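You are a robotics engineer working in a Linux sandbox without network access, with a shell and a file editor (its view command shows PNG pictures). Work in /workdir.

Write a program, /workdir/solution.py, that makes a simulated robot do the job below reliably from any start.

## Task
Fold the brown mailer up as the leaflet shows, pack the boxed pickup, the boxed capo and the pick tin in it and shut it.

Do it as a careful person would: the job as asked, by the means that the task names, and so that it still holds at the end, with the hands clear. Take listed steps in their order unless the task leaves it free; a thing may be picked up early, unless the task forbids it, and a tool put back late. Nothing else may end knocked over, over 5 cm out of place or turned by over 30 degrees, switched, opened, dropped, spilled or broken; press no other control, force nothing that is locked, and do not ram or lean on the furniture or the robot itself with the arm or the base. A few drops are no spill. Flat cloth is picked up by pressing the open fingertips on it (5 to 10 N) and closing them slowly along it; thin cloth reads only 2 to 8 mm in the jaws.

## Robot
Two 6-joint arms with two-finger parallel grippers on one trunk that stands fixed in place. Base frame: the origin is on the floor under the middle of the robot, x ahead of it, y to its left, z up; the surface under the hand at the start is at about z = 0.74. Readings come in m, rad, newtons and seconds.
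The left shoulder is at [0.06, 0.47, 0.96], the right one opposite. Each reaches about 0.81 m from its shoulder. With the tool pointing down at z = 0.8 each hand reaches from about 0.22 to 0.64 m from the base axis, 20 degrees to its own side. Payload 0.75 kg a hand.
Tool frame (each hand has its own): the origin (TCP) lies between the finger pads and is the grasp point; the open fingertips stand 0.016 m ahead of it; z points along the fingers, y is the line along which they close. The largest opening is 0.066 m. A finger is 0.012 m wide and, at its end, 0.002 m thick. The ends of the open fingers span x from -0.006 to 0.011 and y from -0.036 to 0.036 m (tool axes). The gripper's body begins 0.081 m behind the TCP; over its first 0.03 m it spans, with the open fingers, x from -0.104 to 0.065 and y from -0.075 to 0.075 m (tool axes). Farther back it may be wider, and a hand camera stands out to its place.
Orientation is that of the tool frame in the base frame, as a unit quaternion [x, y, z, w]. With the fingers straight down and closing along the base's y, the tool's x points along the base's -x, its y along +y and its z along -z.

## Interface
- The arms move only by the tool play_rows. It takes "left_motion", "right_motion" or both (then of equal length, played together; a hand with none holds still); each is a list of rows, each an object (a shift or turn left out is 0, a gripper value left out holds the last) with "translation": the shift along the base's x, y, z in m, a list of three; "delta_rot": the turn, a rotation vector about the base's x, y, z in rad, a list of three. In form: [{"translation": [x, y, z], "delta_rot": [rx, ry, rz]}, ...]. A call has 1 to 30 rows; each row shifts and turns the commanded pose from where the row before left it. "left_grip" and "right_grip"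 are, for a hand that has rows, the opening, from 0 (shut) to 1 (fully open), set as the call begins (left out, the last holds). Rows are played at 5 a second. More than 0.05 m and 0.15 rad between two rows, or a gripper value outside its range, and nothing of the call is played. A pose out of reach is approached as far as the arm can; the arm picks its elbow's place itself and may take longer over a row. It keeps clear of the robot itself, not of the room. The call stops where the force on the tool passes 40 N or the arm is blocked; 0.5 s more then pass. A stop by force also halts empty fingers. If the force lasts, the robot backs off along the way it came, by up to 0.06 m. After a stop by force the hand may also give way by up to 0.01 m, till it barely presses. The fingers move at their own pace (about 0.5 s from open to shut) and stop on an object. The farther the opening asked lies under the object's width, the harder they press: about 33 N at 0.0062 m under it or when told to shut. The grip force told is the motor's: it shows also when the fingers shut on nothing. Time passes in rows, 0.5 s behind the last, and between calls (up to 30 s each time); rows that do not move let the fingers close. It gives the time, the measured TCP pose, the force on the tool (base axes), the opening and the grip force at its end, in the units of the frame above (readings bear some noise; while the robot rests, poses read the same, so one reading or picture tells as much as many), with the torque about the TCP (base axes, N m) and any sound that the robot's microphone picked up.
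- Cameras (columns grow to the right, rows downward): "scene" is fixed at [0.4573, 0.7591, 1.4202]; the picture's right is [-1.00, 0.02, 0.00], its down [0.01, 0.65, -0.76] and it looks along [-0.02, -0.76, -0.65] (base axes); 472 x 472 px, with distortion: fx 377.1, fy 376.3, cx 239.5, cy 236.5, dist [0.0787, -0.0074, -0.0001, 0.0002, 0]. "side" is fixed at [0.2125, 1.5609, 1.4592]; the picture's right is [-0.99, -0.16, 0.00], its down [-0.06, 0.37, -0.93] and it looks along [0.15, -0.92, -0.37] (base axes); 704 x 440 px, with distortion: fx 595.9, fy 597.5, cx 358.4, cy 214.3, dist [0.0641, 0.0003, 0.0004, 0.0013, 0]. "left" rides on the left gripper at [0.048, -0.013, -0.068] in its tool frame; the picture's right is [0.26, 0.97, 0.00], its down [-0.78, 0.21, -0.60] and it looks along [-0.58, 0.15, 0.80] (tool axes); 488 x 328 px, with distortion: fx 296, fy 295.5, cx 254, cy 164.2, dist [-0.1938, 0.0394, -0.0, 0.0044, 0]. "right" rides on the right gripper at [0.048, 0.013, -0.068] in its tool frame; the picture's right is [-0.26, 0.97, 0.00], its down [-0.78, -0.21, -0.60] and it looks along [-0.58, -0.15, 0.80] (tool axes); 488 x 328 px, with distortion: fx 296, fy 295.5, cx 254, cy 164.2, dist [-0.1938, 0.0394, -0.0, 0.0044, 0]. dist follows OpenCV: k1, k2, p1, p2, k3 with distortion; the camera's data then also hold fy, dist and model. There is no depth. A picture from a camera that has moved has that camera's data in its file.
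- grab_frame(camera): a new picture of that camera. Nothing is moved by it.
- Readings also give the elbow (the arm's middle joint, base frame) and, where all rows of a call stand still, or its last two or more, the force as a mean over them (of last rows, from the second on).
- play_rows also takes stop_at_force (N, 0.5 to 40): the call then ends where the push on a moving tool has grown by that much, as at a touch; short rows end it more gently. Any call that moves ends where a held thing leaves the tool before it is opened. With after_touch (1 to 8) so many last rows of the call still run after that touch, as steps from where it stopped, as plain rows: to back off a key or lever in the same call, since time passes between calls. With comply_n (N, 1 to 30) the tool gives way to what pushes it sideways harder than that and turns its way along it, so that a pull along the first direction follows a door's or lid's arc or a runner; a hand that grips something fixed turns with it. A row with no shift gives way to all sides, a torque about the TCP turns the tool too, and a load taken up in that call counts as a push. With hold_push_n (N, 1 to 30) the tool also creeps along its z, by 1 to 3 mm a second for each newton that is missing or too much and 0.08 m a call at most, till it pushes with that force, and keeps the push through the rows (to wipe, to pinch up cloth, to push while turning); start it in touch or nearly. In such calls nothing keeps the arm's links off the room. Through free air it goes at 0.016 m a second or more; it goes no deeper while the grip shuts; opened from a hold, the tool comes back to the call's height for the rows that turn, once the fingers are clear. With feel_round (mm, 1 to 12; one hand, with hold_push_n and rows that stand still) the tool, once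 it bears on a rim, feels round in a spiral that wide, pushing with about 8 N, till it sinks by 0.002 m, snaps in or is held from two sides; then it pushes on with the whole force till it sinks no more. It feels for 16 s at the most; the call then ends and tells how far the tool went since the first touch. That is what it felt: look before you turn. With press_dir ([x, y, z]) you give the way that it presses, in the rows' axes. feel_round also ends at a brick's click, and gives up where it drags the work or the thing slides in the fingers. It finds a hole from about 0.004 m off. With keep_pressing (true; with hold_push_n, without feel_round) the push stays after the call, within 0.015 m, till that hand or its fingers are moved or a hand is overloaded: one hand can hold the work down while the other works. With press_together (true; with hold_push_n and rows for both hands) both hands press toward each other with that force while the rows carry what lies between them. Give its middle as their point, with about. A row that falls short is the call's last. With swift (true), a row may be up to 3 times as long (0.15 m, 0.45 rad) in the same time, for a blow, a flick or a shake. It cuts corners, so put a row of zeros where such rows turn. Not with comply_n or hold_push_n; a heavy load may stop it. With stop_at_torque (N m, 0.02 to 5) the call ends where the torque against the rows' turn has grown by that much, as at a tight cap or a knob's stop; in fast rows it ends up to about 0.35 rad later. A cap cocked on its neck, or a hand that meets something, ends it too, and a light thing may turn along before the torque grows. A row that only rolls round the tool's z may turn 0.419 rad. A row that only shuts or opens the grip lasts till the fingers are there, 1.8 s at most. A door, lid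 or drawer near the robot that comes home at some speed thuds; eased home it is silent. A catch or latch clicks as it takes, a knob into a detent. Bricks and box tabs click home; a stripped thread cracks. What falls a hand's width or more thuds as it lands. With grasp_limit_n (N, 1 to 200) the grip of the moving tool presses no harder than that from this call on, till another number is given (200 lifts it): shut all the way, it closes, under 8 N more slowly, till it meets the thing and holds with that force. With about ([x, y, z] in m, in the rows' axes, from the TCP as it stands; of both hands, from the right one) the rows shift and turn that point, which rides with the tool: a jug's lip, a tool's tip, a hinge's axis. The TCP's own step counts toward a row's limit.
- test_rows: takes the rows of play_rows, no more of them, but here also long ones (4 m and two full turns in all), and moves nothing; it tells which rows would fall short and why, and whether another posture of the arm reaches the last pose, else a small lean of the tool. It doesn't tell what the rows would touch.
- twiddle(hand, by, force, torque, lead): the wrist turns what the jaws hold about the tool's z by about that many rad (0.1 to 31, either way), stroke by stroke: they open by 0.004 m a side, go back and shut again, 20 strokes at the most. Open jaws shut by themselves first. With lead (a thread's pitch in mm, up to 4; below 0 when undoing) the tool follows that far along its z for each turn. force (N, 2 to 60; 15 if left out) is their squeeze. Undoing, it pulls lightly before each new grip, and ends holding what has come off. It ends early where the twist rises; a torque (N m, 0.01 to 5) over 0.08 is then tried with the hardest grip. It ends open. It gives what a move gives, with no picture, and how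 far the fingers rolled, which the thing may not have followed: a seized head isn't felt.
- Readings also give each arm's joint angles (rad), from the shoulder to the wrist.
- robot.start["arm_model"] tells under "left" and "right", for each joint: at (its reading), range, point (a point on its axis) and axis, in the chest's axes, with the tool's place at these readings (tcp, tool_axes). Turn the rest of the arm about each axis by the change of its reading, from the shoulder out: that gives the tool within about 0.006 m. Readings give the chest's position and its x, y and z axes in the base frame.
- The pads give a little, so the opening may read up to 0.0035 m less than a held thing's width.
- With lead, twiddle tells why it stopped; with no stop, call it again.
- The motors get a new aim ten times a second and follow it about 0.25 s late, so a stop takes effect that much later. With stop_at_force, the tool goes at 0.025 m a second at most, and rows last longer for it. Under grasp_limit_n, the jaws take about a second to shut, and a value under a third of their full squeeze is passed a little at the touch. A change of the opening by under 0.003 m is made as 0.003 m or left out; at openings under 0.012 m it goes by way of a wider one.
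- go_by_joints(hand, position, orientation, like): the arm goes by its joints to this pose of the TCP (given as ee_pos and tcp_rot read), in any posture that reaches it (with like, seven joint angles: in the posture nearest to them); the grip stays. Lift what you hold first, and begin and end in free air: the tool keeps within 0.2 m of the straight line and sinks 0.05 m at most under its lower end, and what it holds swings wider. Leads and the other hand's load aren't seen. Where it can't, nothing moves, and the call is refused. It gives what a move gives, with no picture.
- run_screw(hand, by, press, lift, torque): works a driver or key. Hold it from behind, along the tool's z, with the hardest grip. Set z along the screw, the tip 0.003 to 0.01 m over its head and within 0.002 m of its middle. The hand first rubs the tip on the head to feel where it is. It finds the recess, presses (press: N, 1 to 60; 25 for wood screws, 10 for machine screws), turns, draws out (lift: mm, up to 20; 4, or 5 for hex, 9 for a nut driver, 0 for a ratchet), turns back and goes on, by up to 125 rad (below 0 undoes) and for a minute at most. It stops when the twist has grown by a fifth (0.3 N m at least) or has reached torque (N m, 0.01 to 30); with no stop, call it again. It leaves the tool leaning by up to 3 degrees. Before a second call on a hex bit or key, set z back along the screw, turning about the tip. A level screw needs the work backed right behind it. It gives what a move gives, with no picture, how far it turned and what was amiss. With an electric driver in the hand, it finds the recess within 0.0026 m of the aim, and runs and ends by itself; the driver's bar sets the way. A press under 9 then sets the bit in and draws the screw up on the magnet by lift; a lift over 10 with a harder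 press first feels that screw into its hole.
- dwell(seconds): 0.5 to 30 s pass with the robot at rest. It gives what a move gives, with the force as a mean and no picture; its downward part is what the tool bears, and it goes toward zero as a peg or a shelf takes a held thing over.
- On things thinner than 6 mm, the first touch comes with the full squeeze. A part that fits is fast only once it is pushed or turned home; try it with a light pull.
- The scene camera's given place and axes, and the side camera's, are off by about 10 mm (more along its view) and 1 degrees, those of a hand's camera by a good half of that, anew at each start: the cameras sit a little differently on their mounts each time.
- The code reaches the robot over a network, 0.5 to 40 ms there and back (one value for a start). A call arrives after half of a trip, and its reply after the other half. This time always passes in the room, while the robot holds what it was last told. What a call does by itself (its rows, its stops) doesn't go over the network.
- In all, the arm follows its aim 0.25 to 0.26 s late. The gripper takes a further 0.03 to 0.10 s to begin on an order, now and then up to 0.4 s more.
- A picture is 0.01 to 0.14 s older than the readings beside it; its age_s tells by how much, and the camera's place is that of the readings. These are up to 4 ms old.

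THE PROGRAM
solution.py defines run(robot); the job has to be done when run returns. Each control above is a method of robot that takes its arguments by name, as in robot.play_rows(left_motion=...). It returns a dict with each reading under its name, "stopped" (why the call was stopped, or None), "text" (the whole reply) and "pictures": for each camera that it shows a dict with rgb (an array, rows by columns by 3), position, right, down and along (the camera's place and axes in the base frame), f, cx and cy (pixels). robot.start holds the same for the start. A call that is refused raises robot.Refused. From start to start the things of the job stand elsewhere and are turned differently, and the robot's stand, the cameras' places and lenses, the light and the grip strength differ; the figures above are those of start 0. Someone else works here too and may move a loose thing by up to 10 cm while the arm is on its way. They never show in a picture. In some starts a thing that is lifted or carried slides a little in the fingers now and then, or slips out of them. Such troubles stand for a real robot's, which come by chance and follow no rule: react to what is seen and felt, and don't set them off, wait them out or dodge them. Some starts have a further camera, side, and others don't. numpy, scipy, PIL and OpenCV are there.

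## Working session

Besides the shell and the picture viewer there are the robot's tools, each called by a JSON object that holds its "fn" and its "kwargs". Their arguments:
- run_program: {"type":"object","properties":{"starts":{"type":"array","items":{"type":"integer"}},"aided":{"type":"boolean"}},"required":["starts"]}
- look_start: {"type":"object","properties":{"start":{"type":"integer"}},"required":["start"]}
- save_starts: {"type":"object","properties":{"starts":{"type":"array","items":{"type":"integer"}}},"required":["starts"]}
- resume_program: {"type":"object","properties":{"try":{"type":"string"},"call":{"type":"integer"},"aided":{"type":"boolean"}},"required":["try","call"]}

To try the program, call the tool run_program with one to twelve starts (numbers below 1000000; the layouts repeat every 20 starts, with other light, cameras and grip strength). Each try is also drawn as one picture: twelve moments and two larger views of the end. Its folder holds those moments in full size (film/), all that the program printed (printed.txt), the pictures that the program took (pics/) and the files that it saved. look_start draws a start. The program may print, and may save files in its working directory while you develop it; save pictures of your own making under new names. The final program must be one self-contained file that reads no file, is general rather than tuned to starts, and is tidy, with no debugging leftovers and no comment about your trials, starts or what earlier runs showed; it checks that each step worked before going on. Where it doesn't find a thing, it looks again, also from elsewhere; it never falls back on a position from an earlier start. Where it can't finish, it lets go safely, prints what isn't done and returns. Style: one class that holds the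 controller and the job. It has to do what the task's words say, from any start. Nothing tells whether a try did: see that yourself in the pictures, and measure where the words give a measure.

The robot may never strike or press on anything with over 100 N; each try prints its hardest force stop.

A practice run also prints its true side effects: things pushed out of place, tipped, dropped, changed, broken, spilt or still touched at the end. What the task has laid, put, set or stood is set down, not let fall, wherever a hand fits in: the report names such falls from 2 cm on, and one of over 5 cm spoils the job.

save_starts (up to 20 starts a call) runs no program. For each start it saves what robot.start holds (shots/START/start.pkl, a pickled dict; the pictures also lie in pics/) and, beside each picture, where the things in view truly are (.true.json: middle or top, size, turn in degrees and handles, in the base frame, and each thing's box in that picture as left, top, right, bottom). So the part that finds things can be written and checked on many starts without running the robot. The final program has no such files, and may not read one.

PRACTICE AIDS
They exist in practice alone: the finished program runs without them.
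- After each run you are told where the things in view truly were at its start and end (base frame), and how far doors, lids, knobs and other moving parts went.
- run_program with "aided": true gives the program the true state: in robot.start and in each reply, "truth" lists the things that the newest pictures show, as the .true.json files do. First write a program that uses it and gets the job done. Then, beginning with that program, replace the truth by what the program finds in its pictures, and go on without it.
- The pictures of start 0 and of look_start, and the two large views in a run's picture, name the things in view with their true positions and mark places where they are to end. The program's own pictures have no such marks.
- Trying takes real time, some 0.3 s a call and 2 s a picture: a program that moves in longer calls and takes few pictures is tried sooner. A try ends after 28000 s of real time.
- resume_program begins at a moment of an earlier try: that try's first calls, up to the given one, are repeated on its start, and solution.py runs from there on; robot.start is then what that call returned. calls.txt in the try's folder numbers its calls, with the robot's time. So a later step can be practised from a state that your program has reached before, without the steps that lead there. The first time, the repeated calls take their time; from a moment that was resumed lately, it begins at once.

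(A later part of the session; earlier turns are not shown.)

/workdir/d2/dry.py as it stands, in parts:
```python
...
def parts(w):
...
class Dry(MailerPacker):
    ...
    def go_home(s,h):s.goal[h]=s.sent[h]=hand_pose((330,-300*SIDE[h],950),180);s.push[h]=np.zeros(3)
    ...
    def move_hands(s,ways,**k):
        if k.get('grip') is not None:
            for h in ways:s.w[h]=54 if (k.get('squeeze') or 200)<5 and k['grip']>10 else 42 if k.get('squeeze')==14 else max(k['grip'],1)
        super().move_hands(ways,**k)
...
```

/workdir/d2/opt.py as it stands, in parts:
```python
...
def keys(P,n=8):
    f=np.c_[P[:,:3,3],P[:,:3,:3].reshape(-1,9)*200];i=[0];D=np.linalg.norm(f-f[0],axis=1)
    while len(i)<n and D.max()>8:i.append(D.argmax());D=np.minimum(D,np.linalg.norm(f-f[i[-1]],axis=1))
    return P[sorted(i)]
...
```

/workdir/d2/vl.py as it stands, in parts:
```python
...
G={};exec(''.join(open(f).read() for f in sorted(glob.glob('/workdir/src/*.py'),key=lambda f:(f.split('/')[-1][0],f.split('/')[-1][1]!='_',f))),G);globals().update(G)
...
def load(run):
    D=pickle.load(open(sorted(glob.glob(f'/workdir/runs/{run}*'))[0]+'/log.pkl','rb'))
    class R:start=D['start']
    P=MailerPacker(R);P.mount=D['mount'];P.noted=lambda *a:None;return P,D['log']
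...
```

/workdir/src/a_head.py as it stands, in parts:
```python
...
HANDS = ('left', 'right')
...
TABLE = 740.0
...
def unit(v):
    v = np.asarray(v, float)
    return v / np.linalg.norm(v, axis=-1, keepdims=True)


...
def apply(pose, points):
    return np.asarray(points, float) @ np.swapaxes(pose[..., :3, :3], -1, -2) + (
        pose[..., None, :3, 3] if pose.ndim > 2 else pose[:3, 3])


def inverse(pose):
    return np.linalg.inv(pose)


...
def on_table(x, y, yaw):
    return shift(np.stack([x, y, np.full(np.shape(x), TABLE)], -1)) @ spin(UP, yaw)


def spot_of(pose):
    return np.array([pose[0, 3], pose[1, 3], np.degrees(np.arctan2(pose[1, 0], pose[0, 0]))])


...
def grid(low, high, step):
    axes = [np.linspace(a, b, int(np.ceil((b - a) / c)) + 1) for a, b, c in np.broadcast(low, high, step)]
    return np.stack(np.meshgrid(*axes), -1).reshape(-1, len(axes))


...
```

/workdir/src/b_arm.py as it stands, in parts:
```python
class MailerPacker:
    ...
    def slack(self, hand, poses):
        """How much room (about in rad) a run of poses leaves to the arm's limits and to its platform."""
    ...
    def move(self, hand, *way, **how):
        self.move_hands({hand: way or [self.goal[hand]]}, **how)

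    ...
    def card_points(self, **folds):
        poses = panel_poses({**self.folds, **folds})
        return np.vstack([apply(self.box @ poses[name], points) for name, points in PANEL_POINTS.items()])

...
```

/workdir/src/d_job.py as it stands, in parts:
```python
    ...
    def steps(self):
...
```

```bash
cd /workdir; cat d2/dry.py; ls shots | tr '\n' ' '; python3 - <<'E'
import json,glob
for s in range(20):
    T={}
    for f in glob.glob(f'/workdir/shots/{s}/pics/*.true.json'):
        d=json.load(open(f));d=d['things'] if isinstance(d,dict) and 'things' in d else d
        for t in d:T[t['name']]=t
    if s==0:print(T.keys());print(T['red goods board'])
    print(s,[(n[-6:],[round(c*1000) for c in T[n]['centre'][:2]],T[n]['yaw']) for n in('red goods board','boxed pickup','boxed capo') if n in T])
E
```

```text
"""dry run of the job: reach slack, hand-hand and hand-card clearance.  args: [from to] [dx dy dyaw]"""
import sys,pickle,json,glob,numpy as np,traceback,cv2,collections
sys.path.insert(0,'/workdir/d2')
from vl import *
import vl
vl.G['BEYOND_REACH']=-99
def grid6(a,b,c,d,e,f,s=9):
    return np.stack(np.meshgrid(*[np.linspace(p,q,max(2,int(abs(q-p)/s)+1)) for p,q in((a,b),(c,d),(e,f))]),-1).reshape(-1,3)
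_C={}
def parts(w):
    w=round(w/2)*2
    if w not in _C:
        P={}
        for g,n in((1,'f+'),(-1,'f-')):
            P[n]=np.vstack([grid6(-3.5-26.5*min(1,d/64),8.5+18.5*min(1,d/64),g*w/2,g*(w/2+2+min(d,64)*.3),16-d,16-d) for d in np.arange(0,91,6)])
        P['rail']=grid6(-25,25,-76,76,-75,-102);P['cam']=grid6(38,62,-34,34,-68,-92);P['house']=grid6(-115,-25,-30,30,-90,-137);P['wrist']=grid6(-30,30,-35,35,-102,-230,14)
        _C[w]=(np.vstack(list(P.values()))-[2.5,0,16],np.array([k for k,v in P.items() for _ in v]))
    return _C[w]
def edges(o):
    o=cv2.convexHull(np.array(o,np.float32))[:,0].astype(float);d=np.roll(o,-1,0)-o;n=unit(np.c_[d[:,1],-d[:,0]]);return n,(n*o).sum(1)
ED={k:edges(v[3]) for k,v in PANELS.items()}
def clear(folds,pose,w,lim=10,skip=()):
    P,N=parts(w);P=apply(pose,P);out={}
    for n,T in panel_poses(folds).items():
        if n is None or n in skip or (abs(T-np.eye(4)).max()<.02):continue
        Q=apply(inverse(T),P);d=np.hypot(np.maximum(0,(Q[:,:2]@ED[n][0].T-ED[n][1]).max(1)),np.maximum(0,abs(Q[:,2]-1.5)-1.5));i=d.argmin()
        if d[i]<lim:out[N[i]+':'+brief(n)]=round(d[i])
    m=np.char.str_len(N)>2;i=P[m,2].argmin()
    if P[m][i,2]<lim:out[N[m][i]+':table']=round(P[m][i,2])
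    return out
def apart(a,wa,b,wb):
    (P,N),(Q,M)=parts(wa),parts(wb);d,i=cKDTree(apply(a,P)).query(apply(b,Q));j=d.argmin();return round(d[j]),str(N[i[j]]),str(M[j])
SKIP=('move','move_hands','play','order','<dictcomp>','<module>','succeeds')
class Dry(MailerPacker):
    rec=[];w={'left':66,'right':66};n=0;line=[];now={};off=np.zeros(3);watch=None
    def call(s,control,**k):s.n+=1;return {'stopped':None}
    adrift=set()
    def go_home(s,h):s.goal[h]=s.sent[h]=hand_pose((330,-300*SIDE[h],950),180);s.push[h]=np.zeros(3)
    def tip(s,h):return s.goal[h]
    def width(s,h):return s.w[h]
    def touch_down(s,h,pose,within=0):s.move(h,pose);return pose
    def move_hands(s,ways,**k):
        if k.get('grip') is not None:
            for h in ways:s.w[h]=54 if (k.get('squeeze') or 200)<5 and k['grip']>10 else 42 if k.get('squeeze')==14 else max(k['grip'],1)
        super().move_hands(ways,**k)
    def order(s,h,pose,push):
        s.goal[h],s.push[h]=pose,push;st=[f.name for f in traceback.extract_stack() if f.filename=='<string>' and f.name not in SKIP]
        s.rec.append(dict(tag='/'.join(st[:3])+('~' if 'travel' in st else ''),h=h,goal=dict(s.goal),w=dict(s.w),box=s.box,folds=dict(s.folds)));return pose
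    def turn(s,hand,panel,fold,angle,step=7):
        for a in np.linspace(s.folds[fold],angle,int(abs(angle-s.folds[fold])/step)+2)[1:]:
            grip=inverse(s.on_panel(panel,np.eye(4)))@s.goal[hand];s.folds[fold]=a;s.move(hand,s.on_panel(panel,grip))
    def carry(s,h,spot):super().carry(h,spot+s.off)
    def lies_at(s,spot,within=0):return (abs(spot_of(s.box)-spot-s.off)<1).all()
    def latch(s,h,p):s.move(h,p,shift(-8*UP)@p,grip=9);s.pinching.add(h)
    def peek(s,*a):pass
    def noted_good(s,*a):pass
    def look(s,h):s.park(h);s.unsure.clear()
    def expect(s,h,*a):s.look(h)
    def survey(s):s.box=on_table(*FLAT_SPOT+s.off)
    def pack(s,name):
        if not s.lies_at(PACK_SPOT):s.bring_by_wall(PACK_SPOT);s.let_go('right',30,70)
        s.park('left');s.w['right']=GOODS[name][0][1];s.place(name,GOODS[name][0])
def fresh(n=13):
    class R:start=pickle.load(open(f'/workdir/shots/{n}/start.pkl','rb'));Refused=KeyError
    d=Dry(R);d.reading=dict(d.reading)
    for h in HANDS:d.go_home(h)
    return d
def report(d,rec,every=2,full=True):
    S=collections.OrderedDict()
    for r in rec:S.setdefault((r['tag'],r['h']),[]).append(r)
    for (tag,h),R in S.items():
        sl=d.slack(h,np.array([r['goal'][h] for r in R])[:,None]).min();ap=(99,);cl={}
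        for r in (R[::every]+R[-1:])*full:
            a,b=r['goal']['left'],r['goal']['right']
            if np.linalg.norm((a-b)[:3,3])<380:ap=min(ap,apart(a,r['w']['left'],b,r['w']['right']))
            if not tag.endswith(('carry','drag','slide')):
              for k,v in clear(r['folds'],inverse(r['box'])@r['goal'][h],r['w'][h]).items():
                if k[0]!='f' or '~' in tag:cl[k]=min(v,cl.get(k,99))
        if sl<(.03 if full else 0) or ap[0]<25 or cl:print(tag,h[0],f'slack {sl:.2f}' if sl<.03 else '',ap if ap[0]<25 else '',' '.join(f'{k}={v}' for k,v in cl.items()))
if __name__=='__main__':
    d=fresh();A=[int(a) for a in sys.argv[1:]];d.off=np.array(A[2:] or [0,0,0])
    for i,(what,step) in enumerate(d.steps().items()):
        if A and i>A[1]:break
        d.rec=[];step()
        if not A or i>=A[0]:report(d,d.rec,full=not A[2:])
    print('calls',d.n)
0 1 10 11 12 13 14 15 16 17 18 19 2 3 4 5 6 7 8 9 dict_keys(['brown mailer', 'boxed pickup', 'brown mailer inside', 'boxed capo', 'pick tin', 'brown mailer right outer wall', 'brown mailer right back ear', 'brown mailer right wall top', 'brown mailer back wall', 'brown mailer right front ear', 'brown mailer right inner wall', 'brown mailer front wall', 'red goods board', 'brown mailer right lid wing', 'brown mailer lid', 'brown mailer left back ear'])
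{'name': 'red goods board', 'centre': [0.427, -0.228, 0.744], 'size': [0.13, 0.22, 0.009], 'yaw': -81.0, 'tilt': 0, 'foot_top_z': [0.74, 0.749], 'box': [-10, -23, 90, 94]}
0 [(' board', [427, -228], -81.0), ('pickup', [353, -239], -81.0), ('d capo', [505, -215], -81.0)]
1 [(' board', [342, -239], -84.0), ('pickup', [267, -246], -84.0), ('d capo', [420, -232], -84.0)]
2 [(' board', [549, -134], 132.0), ('pickup', [605, -84], 132.0), ('d capo', [491, -187], 132.0)]
3 [(' board', [327, -102], -75.0), ('pickup', [254, -122], -75.0), ('d capo', [403, -82], -75.0)]
4 [(' board', [396, -128], 154.0), ('pickup', [428, -61], 154.0), ('d capo', [361, -200], 154.0)]
5 [(' board', [401, -183], -132.0), ('pickup', [345, -133], -132.0), ('d capo', [460, -235], -132.0)]
6 [(' board', [385, -267], -73.0), ('pickup', [313, -288], -73.0), ('d capo', [461, -244], -73.0)]
7 [(' board', [387, -156], -51.0), ('pickup', [328, -203], -51.0), ('d capo', [449, -107], -51.0)]
8 [(' board', [389, -200], 65.0), ('pickup', [457, -231], 65.0), ('d capo', [317, -166], 65.0)]
9 [('pickup', [256, -338], -35.0), ('d capo', [344, -212], -35.0)]
10 [('pickup', [435, -225], 19.0), ('d capo', [384, -79], 19.0)]
11 [(' board', [373, -173], -25.0), ('pickup', [342, -241], -25.0), ('d capo', [406, -101], -25.0)]
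12 [(' board', [327, -234], -164.0), ('pickup', [307, -162], -164.0), ('d capo', [349, -310], -164.0)]
13 [(' board', [432, -286], -87.0), ('pickup', [357, -290], -87.0), ('d capo', [511, -283], -87.0)]
14 [(' board', [345, -277], 113.0), ('pickup', [414, -248], 113.0), ('d capo', [273, -308], 113.0)]
15 [(' board', [362, -189], -60.0), ('pickup', [297, -226], -60.0), ('d capo', [430, -149], -60.0)]
16 [(' board', [431, -162], 14.0), ('pickup', [449, -235], 14.0), ('d capo', [411, -85], 14.0)]
17 [(' board', [379, -253], 92.0), ('pickup', [454, -250], 92.0), ('d capo', [300, -256], 92.0)]
18 [(' board', [328, -129], 80.0), ('pickup', [402, -142], 80.0), ('d capo', [250, -116], 80.0)]
19 [(' board', [382, -201], -110.0), ('pickup', [311, -176], -110.0), ('d capo', [457, -227], -110.0)]
```

```bash
cd /workdir; cat > d2/sw.py <<'E'
"""how far the card and the hands reach into the board and goods of each layout"""
import sys;sys.path.insert(0,'/workdir/d2')
from dry import *
LAY={}
for s in range(20):
    T={}
    for f in glob.glob(f'/workdir/shots/{s}/pics/*.true.json'):
        d=json.load(open(f));d=d['things'] if isinstance(d,dict) and 'things' in d else d
        for t in d:T[t['name']]=t
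    a,b=(np.array(T[n]['centre'][:2])*1000 for n in('boxed pickup','boxed capo'));yaw=T['boxed capo']['yaw']
    c=a+(b-a)*75/154
    LAY[s]={'B':(on_table(*c,yaw),(65,110),9),'P':(on_table(*a,yaw),(50,22.5),31),'C':(on_table(*b,yaw),(42.5,18),27),'T':(on_table(*(a+b)/2,yaw),(30,21),25)}
def depth(P,s,margin=3):
    out={}
    for k,(pose,half,top) in LAY[s].items():
        Q=apply(inverse(pose),P[P[:,2]<TABLE+top+margin])
        if len(Q):out[k]=(np.array(half)-abs(Q[:,:2])).min(1).max()
    return out
class Sw(Dry):
    def slide(s,spot,pose_for):
        start=spot_of(s.box);count=int(max(abs(spot-start)/(12,12,3)))+1
        for part in np.arange(1,count+1)/count:
            s.box=on_table(*(start+part*(spot-start)));s.move_hands({h:[p(s.box)] for h,p in pose_for.items()})
def sweep(d,rec,lim=-6):
    S=collections.OrderedDict()
    for r in rec:
        d.box,d.folds=r['box'],r['folds']
        S.setdefault(r['tag'].rstrip('~')+' '+r['h'][0],[]).append(apply(r['goal'][r['h']],parts(r['w'][r['h']])[0]))
        if 'slide' in r['tag'] or 'carry' in r['tag'] or 'bring' in r['tag'] or r is rec[0]:S.setdefault(r['tag'].split('/')[0]+' card',[]).append(d.card_points())
    for tag,P in S.items():
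        P=np.vstack(P);P=P[(P[:,2]<TABLE+36)&(P[:,1]<40)]
        if not len(P):continue
        o=[f"{s}:"+''.join(f'{k}{v:.0f}' for k,v in D.items() if v>lim) for s in LAY for D in[depth(P,s)] if D and max(D.values())>lim]
        if o:print(tag,f'ymin {P[:,1].min():.0f}',' '.join(o))
def fresh2():
    class R:start=pickle.load(open(f'/workdir/shots/13/start.pkl','rb'));Refused=KeyError
    d=Sw(R);d.reading=dict(d.reading)
    for h in HANDS:d.go_home(h)
    return d
if __name__=='__main__':
    d=fresh2();A=[int(a) for a in sys.argv[1:]]
    for i,(what,step) in enumerate(d.steps().items()):
        if A and i>A[1]:break
        d.rec=[];step();b,f=d.box,dict(d.folds)
        if d.rec and (not A or i>=A[0]):sweep(d,d.rec)
        d.box,d.folds=b,f
E
time python3 d2/sw.py
```

```text
left_back_ear card ymin -61 3:B24 18:B5
right_back_ear card ymin -61 3:B24 18:B5
right_back_ear/fold_up/fold_flat r ymin -24 4:B-5P-2
left_hook card ymin -61 3:B24 18:B5
right_hook card ymin -61 3:B24 18:B5
right_hook/fold_up/fold_flat r ymin -89 3:B28P10 18:B24C9
front_wall card ymin -35 3:B15 4:B22P10 10:B-5
front_wall/travel r ymin -123 3:B-4C18T0 4:B8P21T11 5:P20 10:C16 11:C3 15:C-0 16:C2 18:P18T-1
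front_wall r ymin -127 3:B7C18T1 4:B13P22T11 5:P22 7:C-2T-6 10:C18 11:C18 15:C3 16:C18 18:P18T-1
front_wall/push_over r ymin -87 4:P6
right_front_ear card ymin -5 4:B3
right_side card ymin -17 3:B-1 4:B7
bring_by_wall card ymin -4 4:B-1
tuck_flap card ymin -4 4:B2
real	0m3.524s
user	0m3.670s
sys	0m0.052s
```

```bash
cd /workdir; cat > tmp/s1.py <<'E'
import sys;sys.path.insert(0,'/workdir/d2')
from sw import *
import vl
def slacks(d,rec):
    S=collections.OrderedDict()
    for r in rec:
        if '~' not in r['tag']:S.setdefault(r['tag'].split('/')[0][:10]+'/'+r['tag'].split('/')[-1][:5]+r['h'][0],[]).append((r['h'],r['goal'][r['h']]))
    return {k:d.slack(v[0][0],np.array([p for _,p in v])[:,None]).min() for k,v in S.items()}
class Q(Sw):
    def travel(s,h,pose,height=110,grip=None):
        s.goal[h]=pose;s.move(h,pose,grip=grip)
def fresh3():
    class R:start=pickle.load(open(f'/workdir/shots/13/start.pkl','rb'));Refused=KeyError
    d=Q(R);d.reading=dict(d.reading)
    for h in HANDS:d.go_home(h)
    return d
if __name__=='__main__':
  for spot in [(295,190,-95),(295,225,-95),(285,225,-95),(295,225,-102),(305,225,-88),(295,240,-95),(280,235,-105)]:
    vl.G['FLAT_SPOT']=spot;d=fresh3();d.box=on_table(*spot);d.rec=[]
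    for i,(what,step) in enumerate(d.steps().items()):
        if 0<i<5:step()
    print(spot,' '.join(f'{k}={v:.2f}' for k,v in slacks(d,d.rec).items() if v<.1));rec=d.rec
    sweep(d,[r for r in rec if r['tag'].startswith('right_hook')])
E
python3 tmp/s1.py; python3 - <<'E'
import json,glob
for s in range(20):
    for f in glob.glob(f'/workdir/shots/{s}/pics/*.true.json'):
        d=json.load(open(f));d=d['things'] if isinstance(d,dict) and 'things' in d else d
        t=[t for t in d if t['name']=='brown mailer']
        if t:print(s,[round(c*1000) for c in t[0]['centre'][:2]],t[0]['yaw'],end='; ');break
E
```

```text
(295, 190, -95) right_back/fold_r=0.05 left_hook/holdr=0.08 left_hook/let_gr=0.07 right_hook/fold_r=0.09
right_hook card ymin -61 3:B24 18:B5
right_hook/fold_up/fold_flat r ymin -89 3:B28P10 18:B24C9
(295, 225, -95) left_back_/holdr=-0.02 left_back_/let_gr=-0.01 right_back/fold_r=-0.22 left_hook/holdr=0.08 left_hook/let_gr=0.07 right_hook/fold_r=0.09
right_hook/fold_up/fold_flat r ymin -54 3:B-5
(285, 225, -95) left_back_/holdr=0.02 left_back_/let_gr=0.03 right_back/holdl=0.09 right_back/fold_r=-0.19 left_hook/holdr=0.03 left_hook/let_gr=0.03 right_hook/fold_r=0.04
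(295, 225, -102) right_back/fold_r=-0.13 left_hook/holdr=-0.00 left_hook/let_gr=-0.00 right_hook/fold_r=-0.08
(305, 225, -88) left_back_/holdr=-0.21 left_back_/let_gr=-0.20 right_back/fold_r=-0.34 left_hook/holdr=0.05 left_hook/let_gr=0.06
right_hook card ymin -24 3:B-5
right_hook/fold_up/fold_flat r ymin -54 3:B6
(295, 240, -95) left_back_/holdr=-0.20 left_back_/let_gr=-0.19 right_back/holdl=0.10 right_back/fold_r=-0.28 left_hook/holdr=0.03 left_hook/let_gr=0.04 right_hook/fold_r=0.09
(280, 235, -105) right_back/fold_r=-0.02 left_hook/holdr=-0.09 left_hook/let_gr=-0.09 right_hook/fold_r=-0.12
0 [358, 155] -122.0; 1 [333, 91] -62.0; 2 [291, 113] -57.0; 3 [265, 304] -64.0; 4 [401, 320] -100.0; 5 [307, 240] -77.0; 6 [294, 84] -115.0; 7 [291, 181] -77.0; 8 [367, 207] -71.0; 9 [283, 55] -123.0; 10 [364, 234] -77.0; 11 [321, 233] -106.0; 12 [276, 172] -61.0; 13 [318, 37] -68.0; 14 [293, 119] -103.0; 15 [264, 215] -62.0; 16 [352, 249] -74.0; 17 [344, 147] -72.0; 18 [353, 311] -102.0; 19 [287, 144] -56.0; 
```

```bash
cd /workdir; cat d2/opt.py | cut -c1-400; ls d2 dev tmp | tr '\n' ' '
```

```text
import sys;sys.path.insert(0,'/workdir/d2')
from dry import *
import itertools
BOARD=[(427,-228,-81),(342,-239,-84),(549,-134,132),(327,-102,-75),(396,-128,154),(401,-183,-132),(385,-267,-73),(387,-156,-51),(389,-200,65),(370,-270,-90),(400,-150,-80),(373,-173,-25),(327,-234,-164),(432,-286,-87),(345,-277,113),(362,-189,-60),(431,-162,14),(379,-253,92),(328,-129,80),(382,-201,-110)]
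LEAF=np.array([(.75,.37,.72,-.06),(.65,.34,.69,-.1),(.35,.65,.655,.22),(.70,.56,.66,.11),(.75,.53,.79,.1),(.65,.65,.66,.17),(.64,.46,.66,.08),(.64,.35,.58,-.06),(.76,.4,.79,-.06),(.61,.4,.66,-.03),(.69,.53,.75,.04),(.69,.4,.60,-.02),(.68,.45,.58,-.08),(.655,.33,.72,-.1),(.67,.41,.655,-.03),(.565,.65,.69,-.02),(.70,.49,.71,.07),(.70,.28,.67,-.15),(.68,.62,.72,.2),(.57,.52,.655,.08)])*1000
for n in range(20):
    for f in glob.glob(f'/workdir/shots/{n}/pics/*.true.json'):
        for t in json.load(open(f))['things']:
            if t['name']=='red goods board':BOARD[n]=(t['centre'][0]*1000,t['centre'][1]*1000,t['yaw'])
def spots(xs=(240,420,10),ys=(40,360,15),ws=(-150,-19,10)):
    return np.stack(np.meshgrid(np.arange(*xs),np.arange(*ys),np.arange(*ws),indexing='ij'),-1).reshape(-1,3).astype(float)
def outline(folds):
    T=panel_poses(folds);P=[]
    for n,v in PANELS.items():
        o=np.array(v[3],float);o=np.vstack([o,(o+np.roll(o,1,0))/2]);P.append(apply(T[n],np.c_[o,np.full(len(o),1.5)]))
    return np.vstack(P)
def room(S,*folds):
    """layouts x spots: clearance in mm"""
    P=np.vstack([outline(f) for f in folds]);_,i=np.unique((P/12).round(),axis=0,return_index=True);P=P[i]
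    W=apply(on_table(*S.T),P)[...,:2];z=P[:,2];out=[]
    plat=(W[:,z>22,0]-180).min(1) if (z>22).any() else np.full(len(S),99.)
    for b,l in zip(BOARD,LEAF):
        c,s=cos_sin(b[2]);Q=W[:,z<40]-b[:2];d=np.maximum(abs(Q@[c,s])-65,abs(Q@[-s,c])-110).min(1)
        a,e=l[:2],l[2:];t=unit(e-a);n=np.array([t[1],-t[0]]);Q=W-a
        lf=np.maximum(Q@n+z*.6,np.maximum(-Q@t,Q@t-np.linalg.norm(e-a))).min(1)
        out.append(np.minimum(np.minimum(d,lf),plat+10))
    return np.array(out)
def reach(d,h,S,poses):
    poses=np.array(poses).reshape(-1,4,4);B=on_table(*S.T)
    return np.concatenate([d.slack(h,B[i:i+2000,None]@poses[None]) for i in range(0,len(S),2000)])
def traj(d,fn,h,n=10):
    d.rec.clear();d.box=on_table(330,170,-70);fn();R=[r for r in d.rec if r['h']==h and '~' not in r['tag']]
    P=np.array([inverse(r['box'])@r['goal'][h] for r in R]);w=[r['w'][h] for r in R]
    return P,w,R
def keys(P,n=8):
    f=np.c_[P[:,:3,3],P[:,:3,:3].reshape(-1,9)*200];i=[0];D=np.linalg.norm(f-f[0],axis=1)
    while len(i)<n and D.max()>8:i.append(D.argmax());D=np.minimum(D,np.linalg.norm(f-f[i[-1]],axis=1))
    return P[sorted(i)]
def swept(P,w):
    C=np.vstack([apply(p,parts(x)[0]) for p,x in zip(P,w)]);_,i=np.unique((C/6).round(),axis=0,return_index=True);return cKDTree(C[i])
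def holders(tree,folds,points,gap=25,leans=(0,15,30,40,50),cams=range(0,360,30),tows=range(0,360,30)):
    out=[];H=parts(0)[0][::3]
    for (x,y),cam,lean,tow in itertools.product(points,cams,leans,tows):
        if lean==0 and tow:continue
        p=hand_pose((x,y,3),cam,lean,tow);Q=apply(p,H);high=Q[:,2]>45;dd=tree.query(Q,distance_upper_bound=60)[0]
        g=min(dd[high].min(),dd[~high].min()+10,60)
        if g>=gap and not any(clear(f,p,0,8) for f in folds):out.append(((x,y,cam,lean,tow),p,round(g)))
    return out
def summary(S,ok):
    if not ok.any():return 'none'
    return ' '.join(f'{a}:{S[ok,i].min():.0f}..{S[ok,i].max():.0f}' for i,a in enumerate('xyw'))
def rank(d,S,Rm,okw,h,Hs,top=4,m=.04):
    S=S[okw];Rm=Rm[:,okw];res=[]
    if not len(S):print('  no spot');return
    for key,p,g in Hs:
        ok=reach(d,h,S,[p])>m
        if ok.any():res.append((round(np.sort(Rm[:,ok].max(1))[:3].mean()),int(ok.sum()),g,key,summary(S,ok),np.sort(Rm[:,ok].max(1))[:4].round()))
    for r in sorted(res,key=lambda r:-(min(r[0],40)+np.log(r[1])*8+min(r[2],40)*.7))[:top]:print('  ',*r)
def why(d,h,spot,poses):
    for p in poses:
        w=on_table(*spot)@p;q=d.joints(h,w);c=apply(w,GRIPPER_CORNERS);pl=np.maximum(c[:,0]-180,c[:,2]-833).min()
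        print(p[:3,3].round(),np.array2string(q,precision=2),'plat',round(pl),'slack %.2f'%d.slack(h,w[None]))
d2: ang.py devsub.py dry.py ident.py j1.py j2.py j3.py lg.py opt.py sheet.py sw.py tt.py vl.py  dev: base.py ctl.py dry.py e1.py e2.py e3.py e4.py e5.py e6.py e7.py e8.py e9.py f1.py f2.py f3.py flatfit.py g1.py g2.py g3.py gap.py geo.py kin0.py ops.py reach.py sheet.py trace.py vis0.py  tmp: Rup.npy a.png a1.png c1.py cal33.pkl ck_back.pkl ck_backears.pkl ck_drag.pkl ck_ear.pkl ck_front.pkl ck_frontears.pkl ck_hooks.pkl ck_t1.pkl ck_t2.pkl ck_t3.pkl ck_t4.pkl dg.py dr.py e0.py e1.py e2.py e20.py e21.py e22.py e23.py e24.py e25.py e26.py e3.py e30.py e31.py e4.py ed.py er.py err.py f0.py fing.pkl fits.pkl fr.py fr2.py fr3.py fr4.py g0.py g1.py g2.py g3.py gs.py h1.py h2.py h3.py h4.py h5.py h6.py h7.py half.npy id.pkl id1.py id2.py k.py lay.py log.pkl map.py mo.py mosaic.png n1.py o1.py o2.py o3.py o4.py o5.py o6.py o7.py poses.pkl s1.py sc0.png sc12.png sc18.png sc6.png t1.py t2.py td.py top.log tr.py v1.py v2.py v3.py v4.py v5.py v6.py v7.py v8.py v9.py x1.py x2.py 
```

```bash
cd /workdir; python3 - <<'E'
s=open('d2/sw.py').read()
s=s.replace("def depth(","LEAF=np.array([(.75,.37,.72,-.06),(.65,.34,.69,-.1),(.35,.65,.655,.22),(.70,.56,.66,.11),(.75,.53,.79,.1),(.65,.65,.66,.17),(.64,.46,.66,.08),(.64,.35,.58,-.06),(.76,.4,.79,-.06),(.61,.4,.66,-.03),(.69,.53,.75,.04),(.69,.4,.60,-.02),(.68,.45,.58,-.08),(.655,.33,.72,-.1),(.67,.41,.655,-.03),(.565,.65,.69,-.02),(.70,.49,.71,.07),(.70,.28,.67,-.15),(.68,.62,.72,.2),(.57,.52,.655,.08)])*1000\ndef depth(")
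s=s.replace("    return out\nclass Sw","    a,e=LEAF[s,:2],LEAF[s,2:];t=unit(e-a);n=np.array([t[1],-t[0]]);Q=P[:,:2]-a\n    out['L']=-np.maximum(Q@n+(P[:,2]-TABLE)*.6,np.maximum(-Q@t,Q@t-np.linalg.norm(e-a))).min()\n    return out\nclass Sw")
s=s.replace("P=P[(P[:,2]<TABLE+36)&(P[:,1]<40)]","P=P[(P[:,2]<TABLE+36)&(P[:,1]<40)|(P[:,0]>480)]")
open('d2/sw.py','w').write(s)
E
python3 d2/sw.py | cut -c1-200; cat > tmp/s2.py <<'E'
import sys;sys.path.insert(0,'/workdir/tmp')
from s1 import *
def rel(i0,i1):
    """hand poses relative to the box (no carries, no travel), card points"""
    d=fresh3();out={h:[] for h in HANDS};cards=[];low=[]
    for i,(what,step) in enumerate(d.steps().items()):
        if i>i1:break
        d.rec=[];step()
        if i>=i0:
            last=spot_of(d.rec[-1]['box'])
            for r in d.rec:
                if abs(spot_of(r['box'])-last).max()<.5 and 'park' not in r['tag'] and r['goal'][r['h']][2,3]<925:
                    p=inverse(r['box'])@r['goal'][r['h']];out[r['h']].append(p);low.append(apply(p,parts(r['w'][r['h']])[0]))
            cards.append(apply(inverse(d.box),d.card_points()))
    return d,{h:keys(np.array(v),30) for h,v in out.items() if v},thin(np.vstack(cards)),thin(np.vstack(low))
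def thin(P,k=9):
    P=P[(P[:,2]<200)];_,i=np.unique((P/k).round(),axis=0,return_index=True);return P[i]
def keys(P,n=8):
    f=np.c_[P[:,:3,3],P[:,:3,:3].reshape(-1,9)*200];i=[0];D=np.linalg.norm(f-f[0],axis=1)
    while len(i)<n and D.max()>6:i.append(D.argmax());D=np.minimum(D,np.linalg.norm(f-f[i[-1]],axis=1))
    return P[sorted(i)]
def scan(i0,i1,c,span=(40,50,15),top=8):
    d,H,card,low=rel(i0,i1);S=np.array(c)+grid(-np.array(span),span,np.array([10,10,3]))
    def sl(S):return np.min([d.slack(h,(on_table(*S.T)[:,None]@P[None])[:,:,None]).min(1) for h,P in H.items()],0)
    s0=sl(S);S=S[s0>0.0];res=[]
    s1=np.min([sl(S+o) for o in((7,7,2.5),(-7,7,2.5),(7,7,-2.5),(-7,-7,-2.5),(-7,-7,2.5),(7,-7,0))],0)
    for s,k in zip(S,s1):
        if k<-.06:continue
        P=apply(on_table(*s),np.vstack([card,low]));P=P[(P[:,2]<TABLE+36)&(P[:,1]<60)|(P[:,0]>480)]
        D=[(max(x.values()),n,max(x,key=x.get)) for n in LAY for x in[depth(P,n)]] if len(P) else [(-99,0,'')]
        D.sort(reverse=True);res.append((min(k,.03)*500-max(D[0][0],-10)+k,s,k,D[:3]))
    print('steps',i0,i1,'now',c,'%.2f'%np.min([sl(np.array([c])+o) for o in((7,7,2.5),(-7,7,2.5),(7,7,-2.5),(-7,-7,-2.5),(-7,-7,2.5),(7,-7,0))]))
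    for r in sorted(res,key=lambda r:-r[0])[:top]:print('  ',r[1],'%.2f'%r[2],' '.join(f'{n}:{k}{v:.0f}' for v,n,k in r[3]))
if __name__=='__main__':
    scan(1,2,(295,190,-95),top=5);scan(3,4,(295,220,-95),top=5)
E
time python3 tmp/s2.py
```

```text
left_back_ear card ymin -61 3:B24 7:L-3 18:B5
right_back_ear card ymin -61 3:B24 7:L-3 18:B5
right_back_ear/fold_up/fold_flat r ymin -104 4:B-5P-2
left_hook card ymin -61 3:B24 7:L-3 18:B5
right_hook card ymin -61 3:B24 7:L-3 18:B5
right_hook/fold_up/fold_flat r ymin -89 3:B28P10 18:B24C9
front_wall card ymin -35 2:L35 3:B15 4:B22P10 7:L23 9:L17 10:B-5 11:L-5 12:L8 15:L6 19:L24
front_wall/travel r ymin -289 3:B-4C18T0 4:B8P21T11 5:P20 10:C16 11:C3 15:C-0 16:C2 18:P18T-1
front_wall r ymin -147 3:B7C18T1 4:B13P22T11 5:P22 7:C-2T-6 10:C18 11:C18 15:C3 16:C18 18:P18T-1
front_wall/push_over r ymin -105 4:P6
back_wall card ymin 21 2:L29
right_front_ear card ymin -5 4:B3
right_side card ymin -17 3:B-1 4:B7
bring_by_wall card ymin -4 4:B-1
tuck_flap card ymin -4 4:B2
steps 1 2 now (295, 190, -95) -0.15
   [ 275.  210. -107.] 0.11 3:B-14 18:B-17 4:B-19
   [ 265.  210. -107.] 0.09 3:B-12 4:B-15 18:B-15
   [ 265.  220. -107.] 0.08 3:B-18 4:B-24 18:B-25
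   [ 285.  210. -107.] 0.08 7:L-13 18:B-15 3:B-16
   [ 265.  210. -104.] 0.08 18:B-15 3:B-20 4:B-26
steps 3 4 now (295, 220, -95) -0.01
   [295. 220. -92.] 0.04 3:B2 2:L-4 7:L-5
   [305. 220. -95.] 0.04 7:L2 19:L2 3:B0
   [285. 220. -89.] 0.03 3:B2 2:L-5 18:B-9
   [305. 220. -92.] 0.03 7:L5 2:L5 3:B4
   [295. 220. -89.] 0.03 3:B5 2:L3 7:L-4
real	0m5.964s
user	0m6.023s
sys	0m0.140s
```

View /workdir/runs/068_start202/film.png

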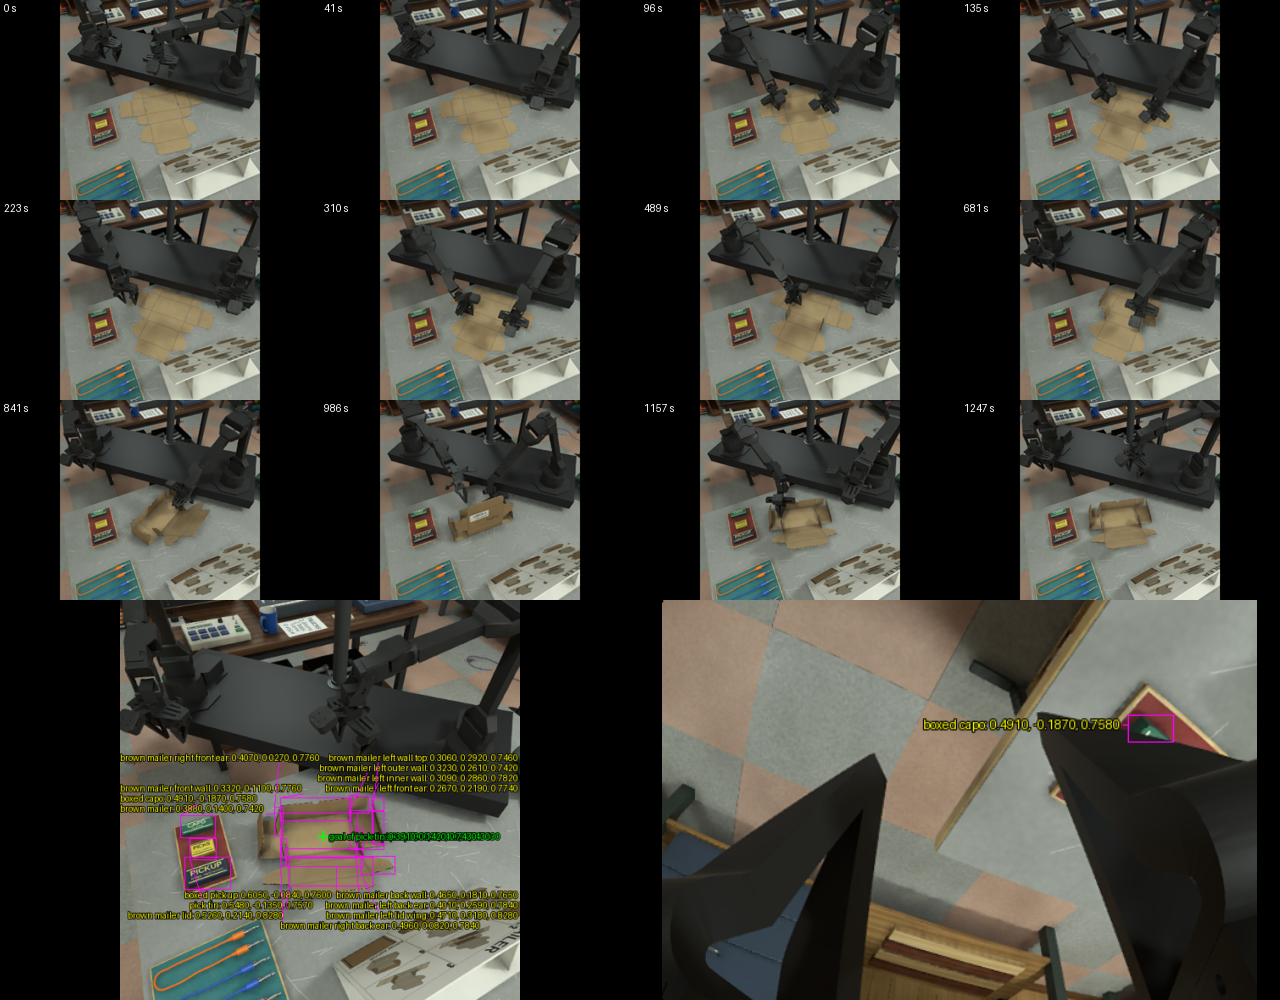

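```bash
cd /workdir; ls runs/068_start202/film; python3 - <<'E'
import cv2,glob,numpy as np
o=[]
for s in(202,107,209):
    F=sorted(glob.glob(f'/workdir/runs/068_start{s}/film/*.png'));F=[f for f in F if cv2.imread(f).shape==cv2.imread(F[0]).shape]
    a,b=cv2.imread(F[0],0),cv2.imread(F[11] if len(F)>11 else F[-1],0);o.append(cv2.resize(np.dstack([a,a,b]),(480,480)))
cv2.imwrite('/workdir/tmp/a.png',np.hstack(o))
E
```

```text
00_0s.png
01_41s.png
02_96s.png
03_135s.png
04_223s.png
05_310s.png
06_489s.png
07_681s.png
08_841s.png
09_986s.png
10_1157s.png
11_1247s.png
```

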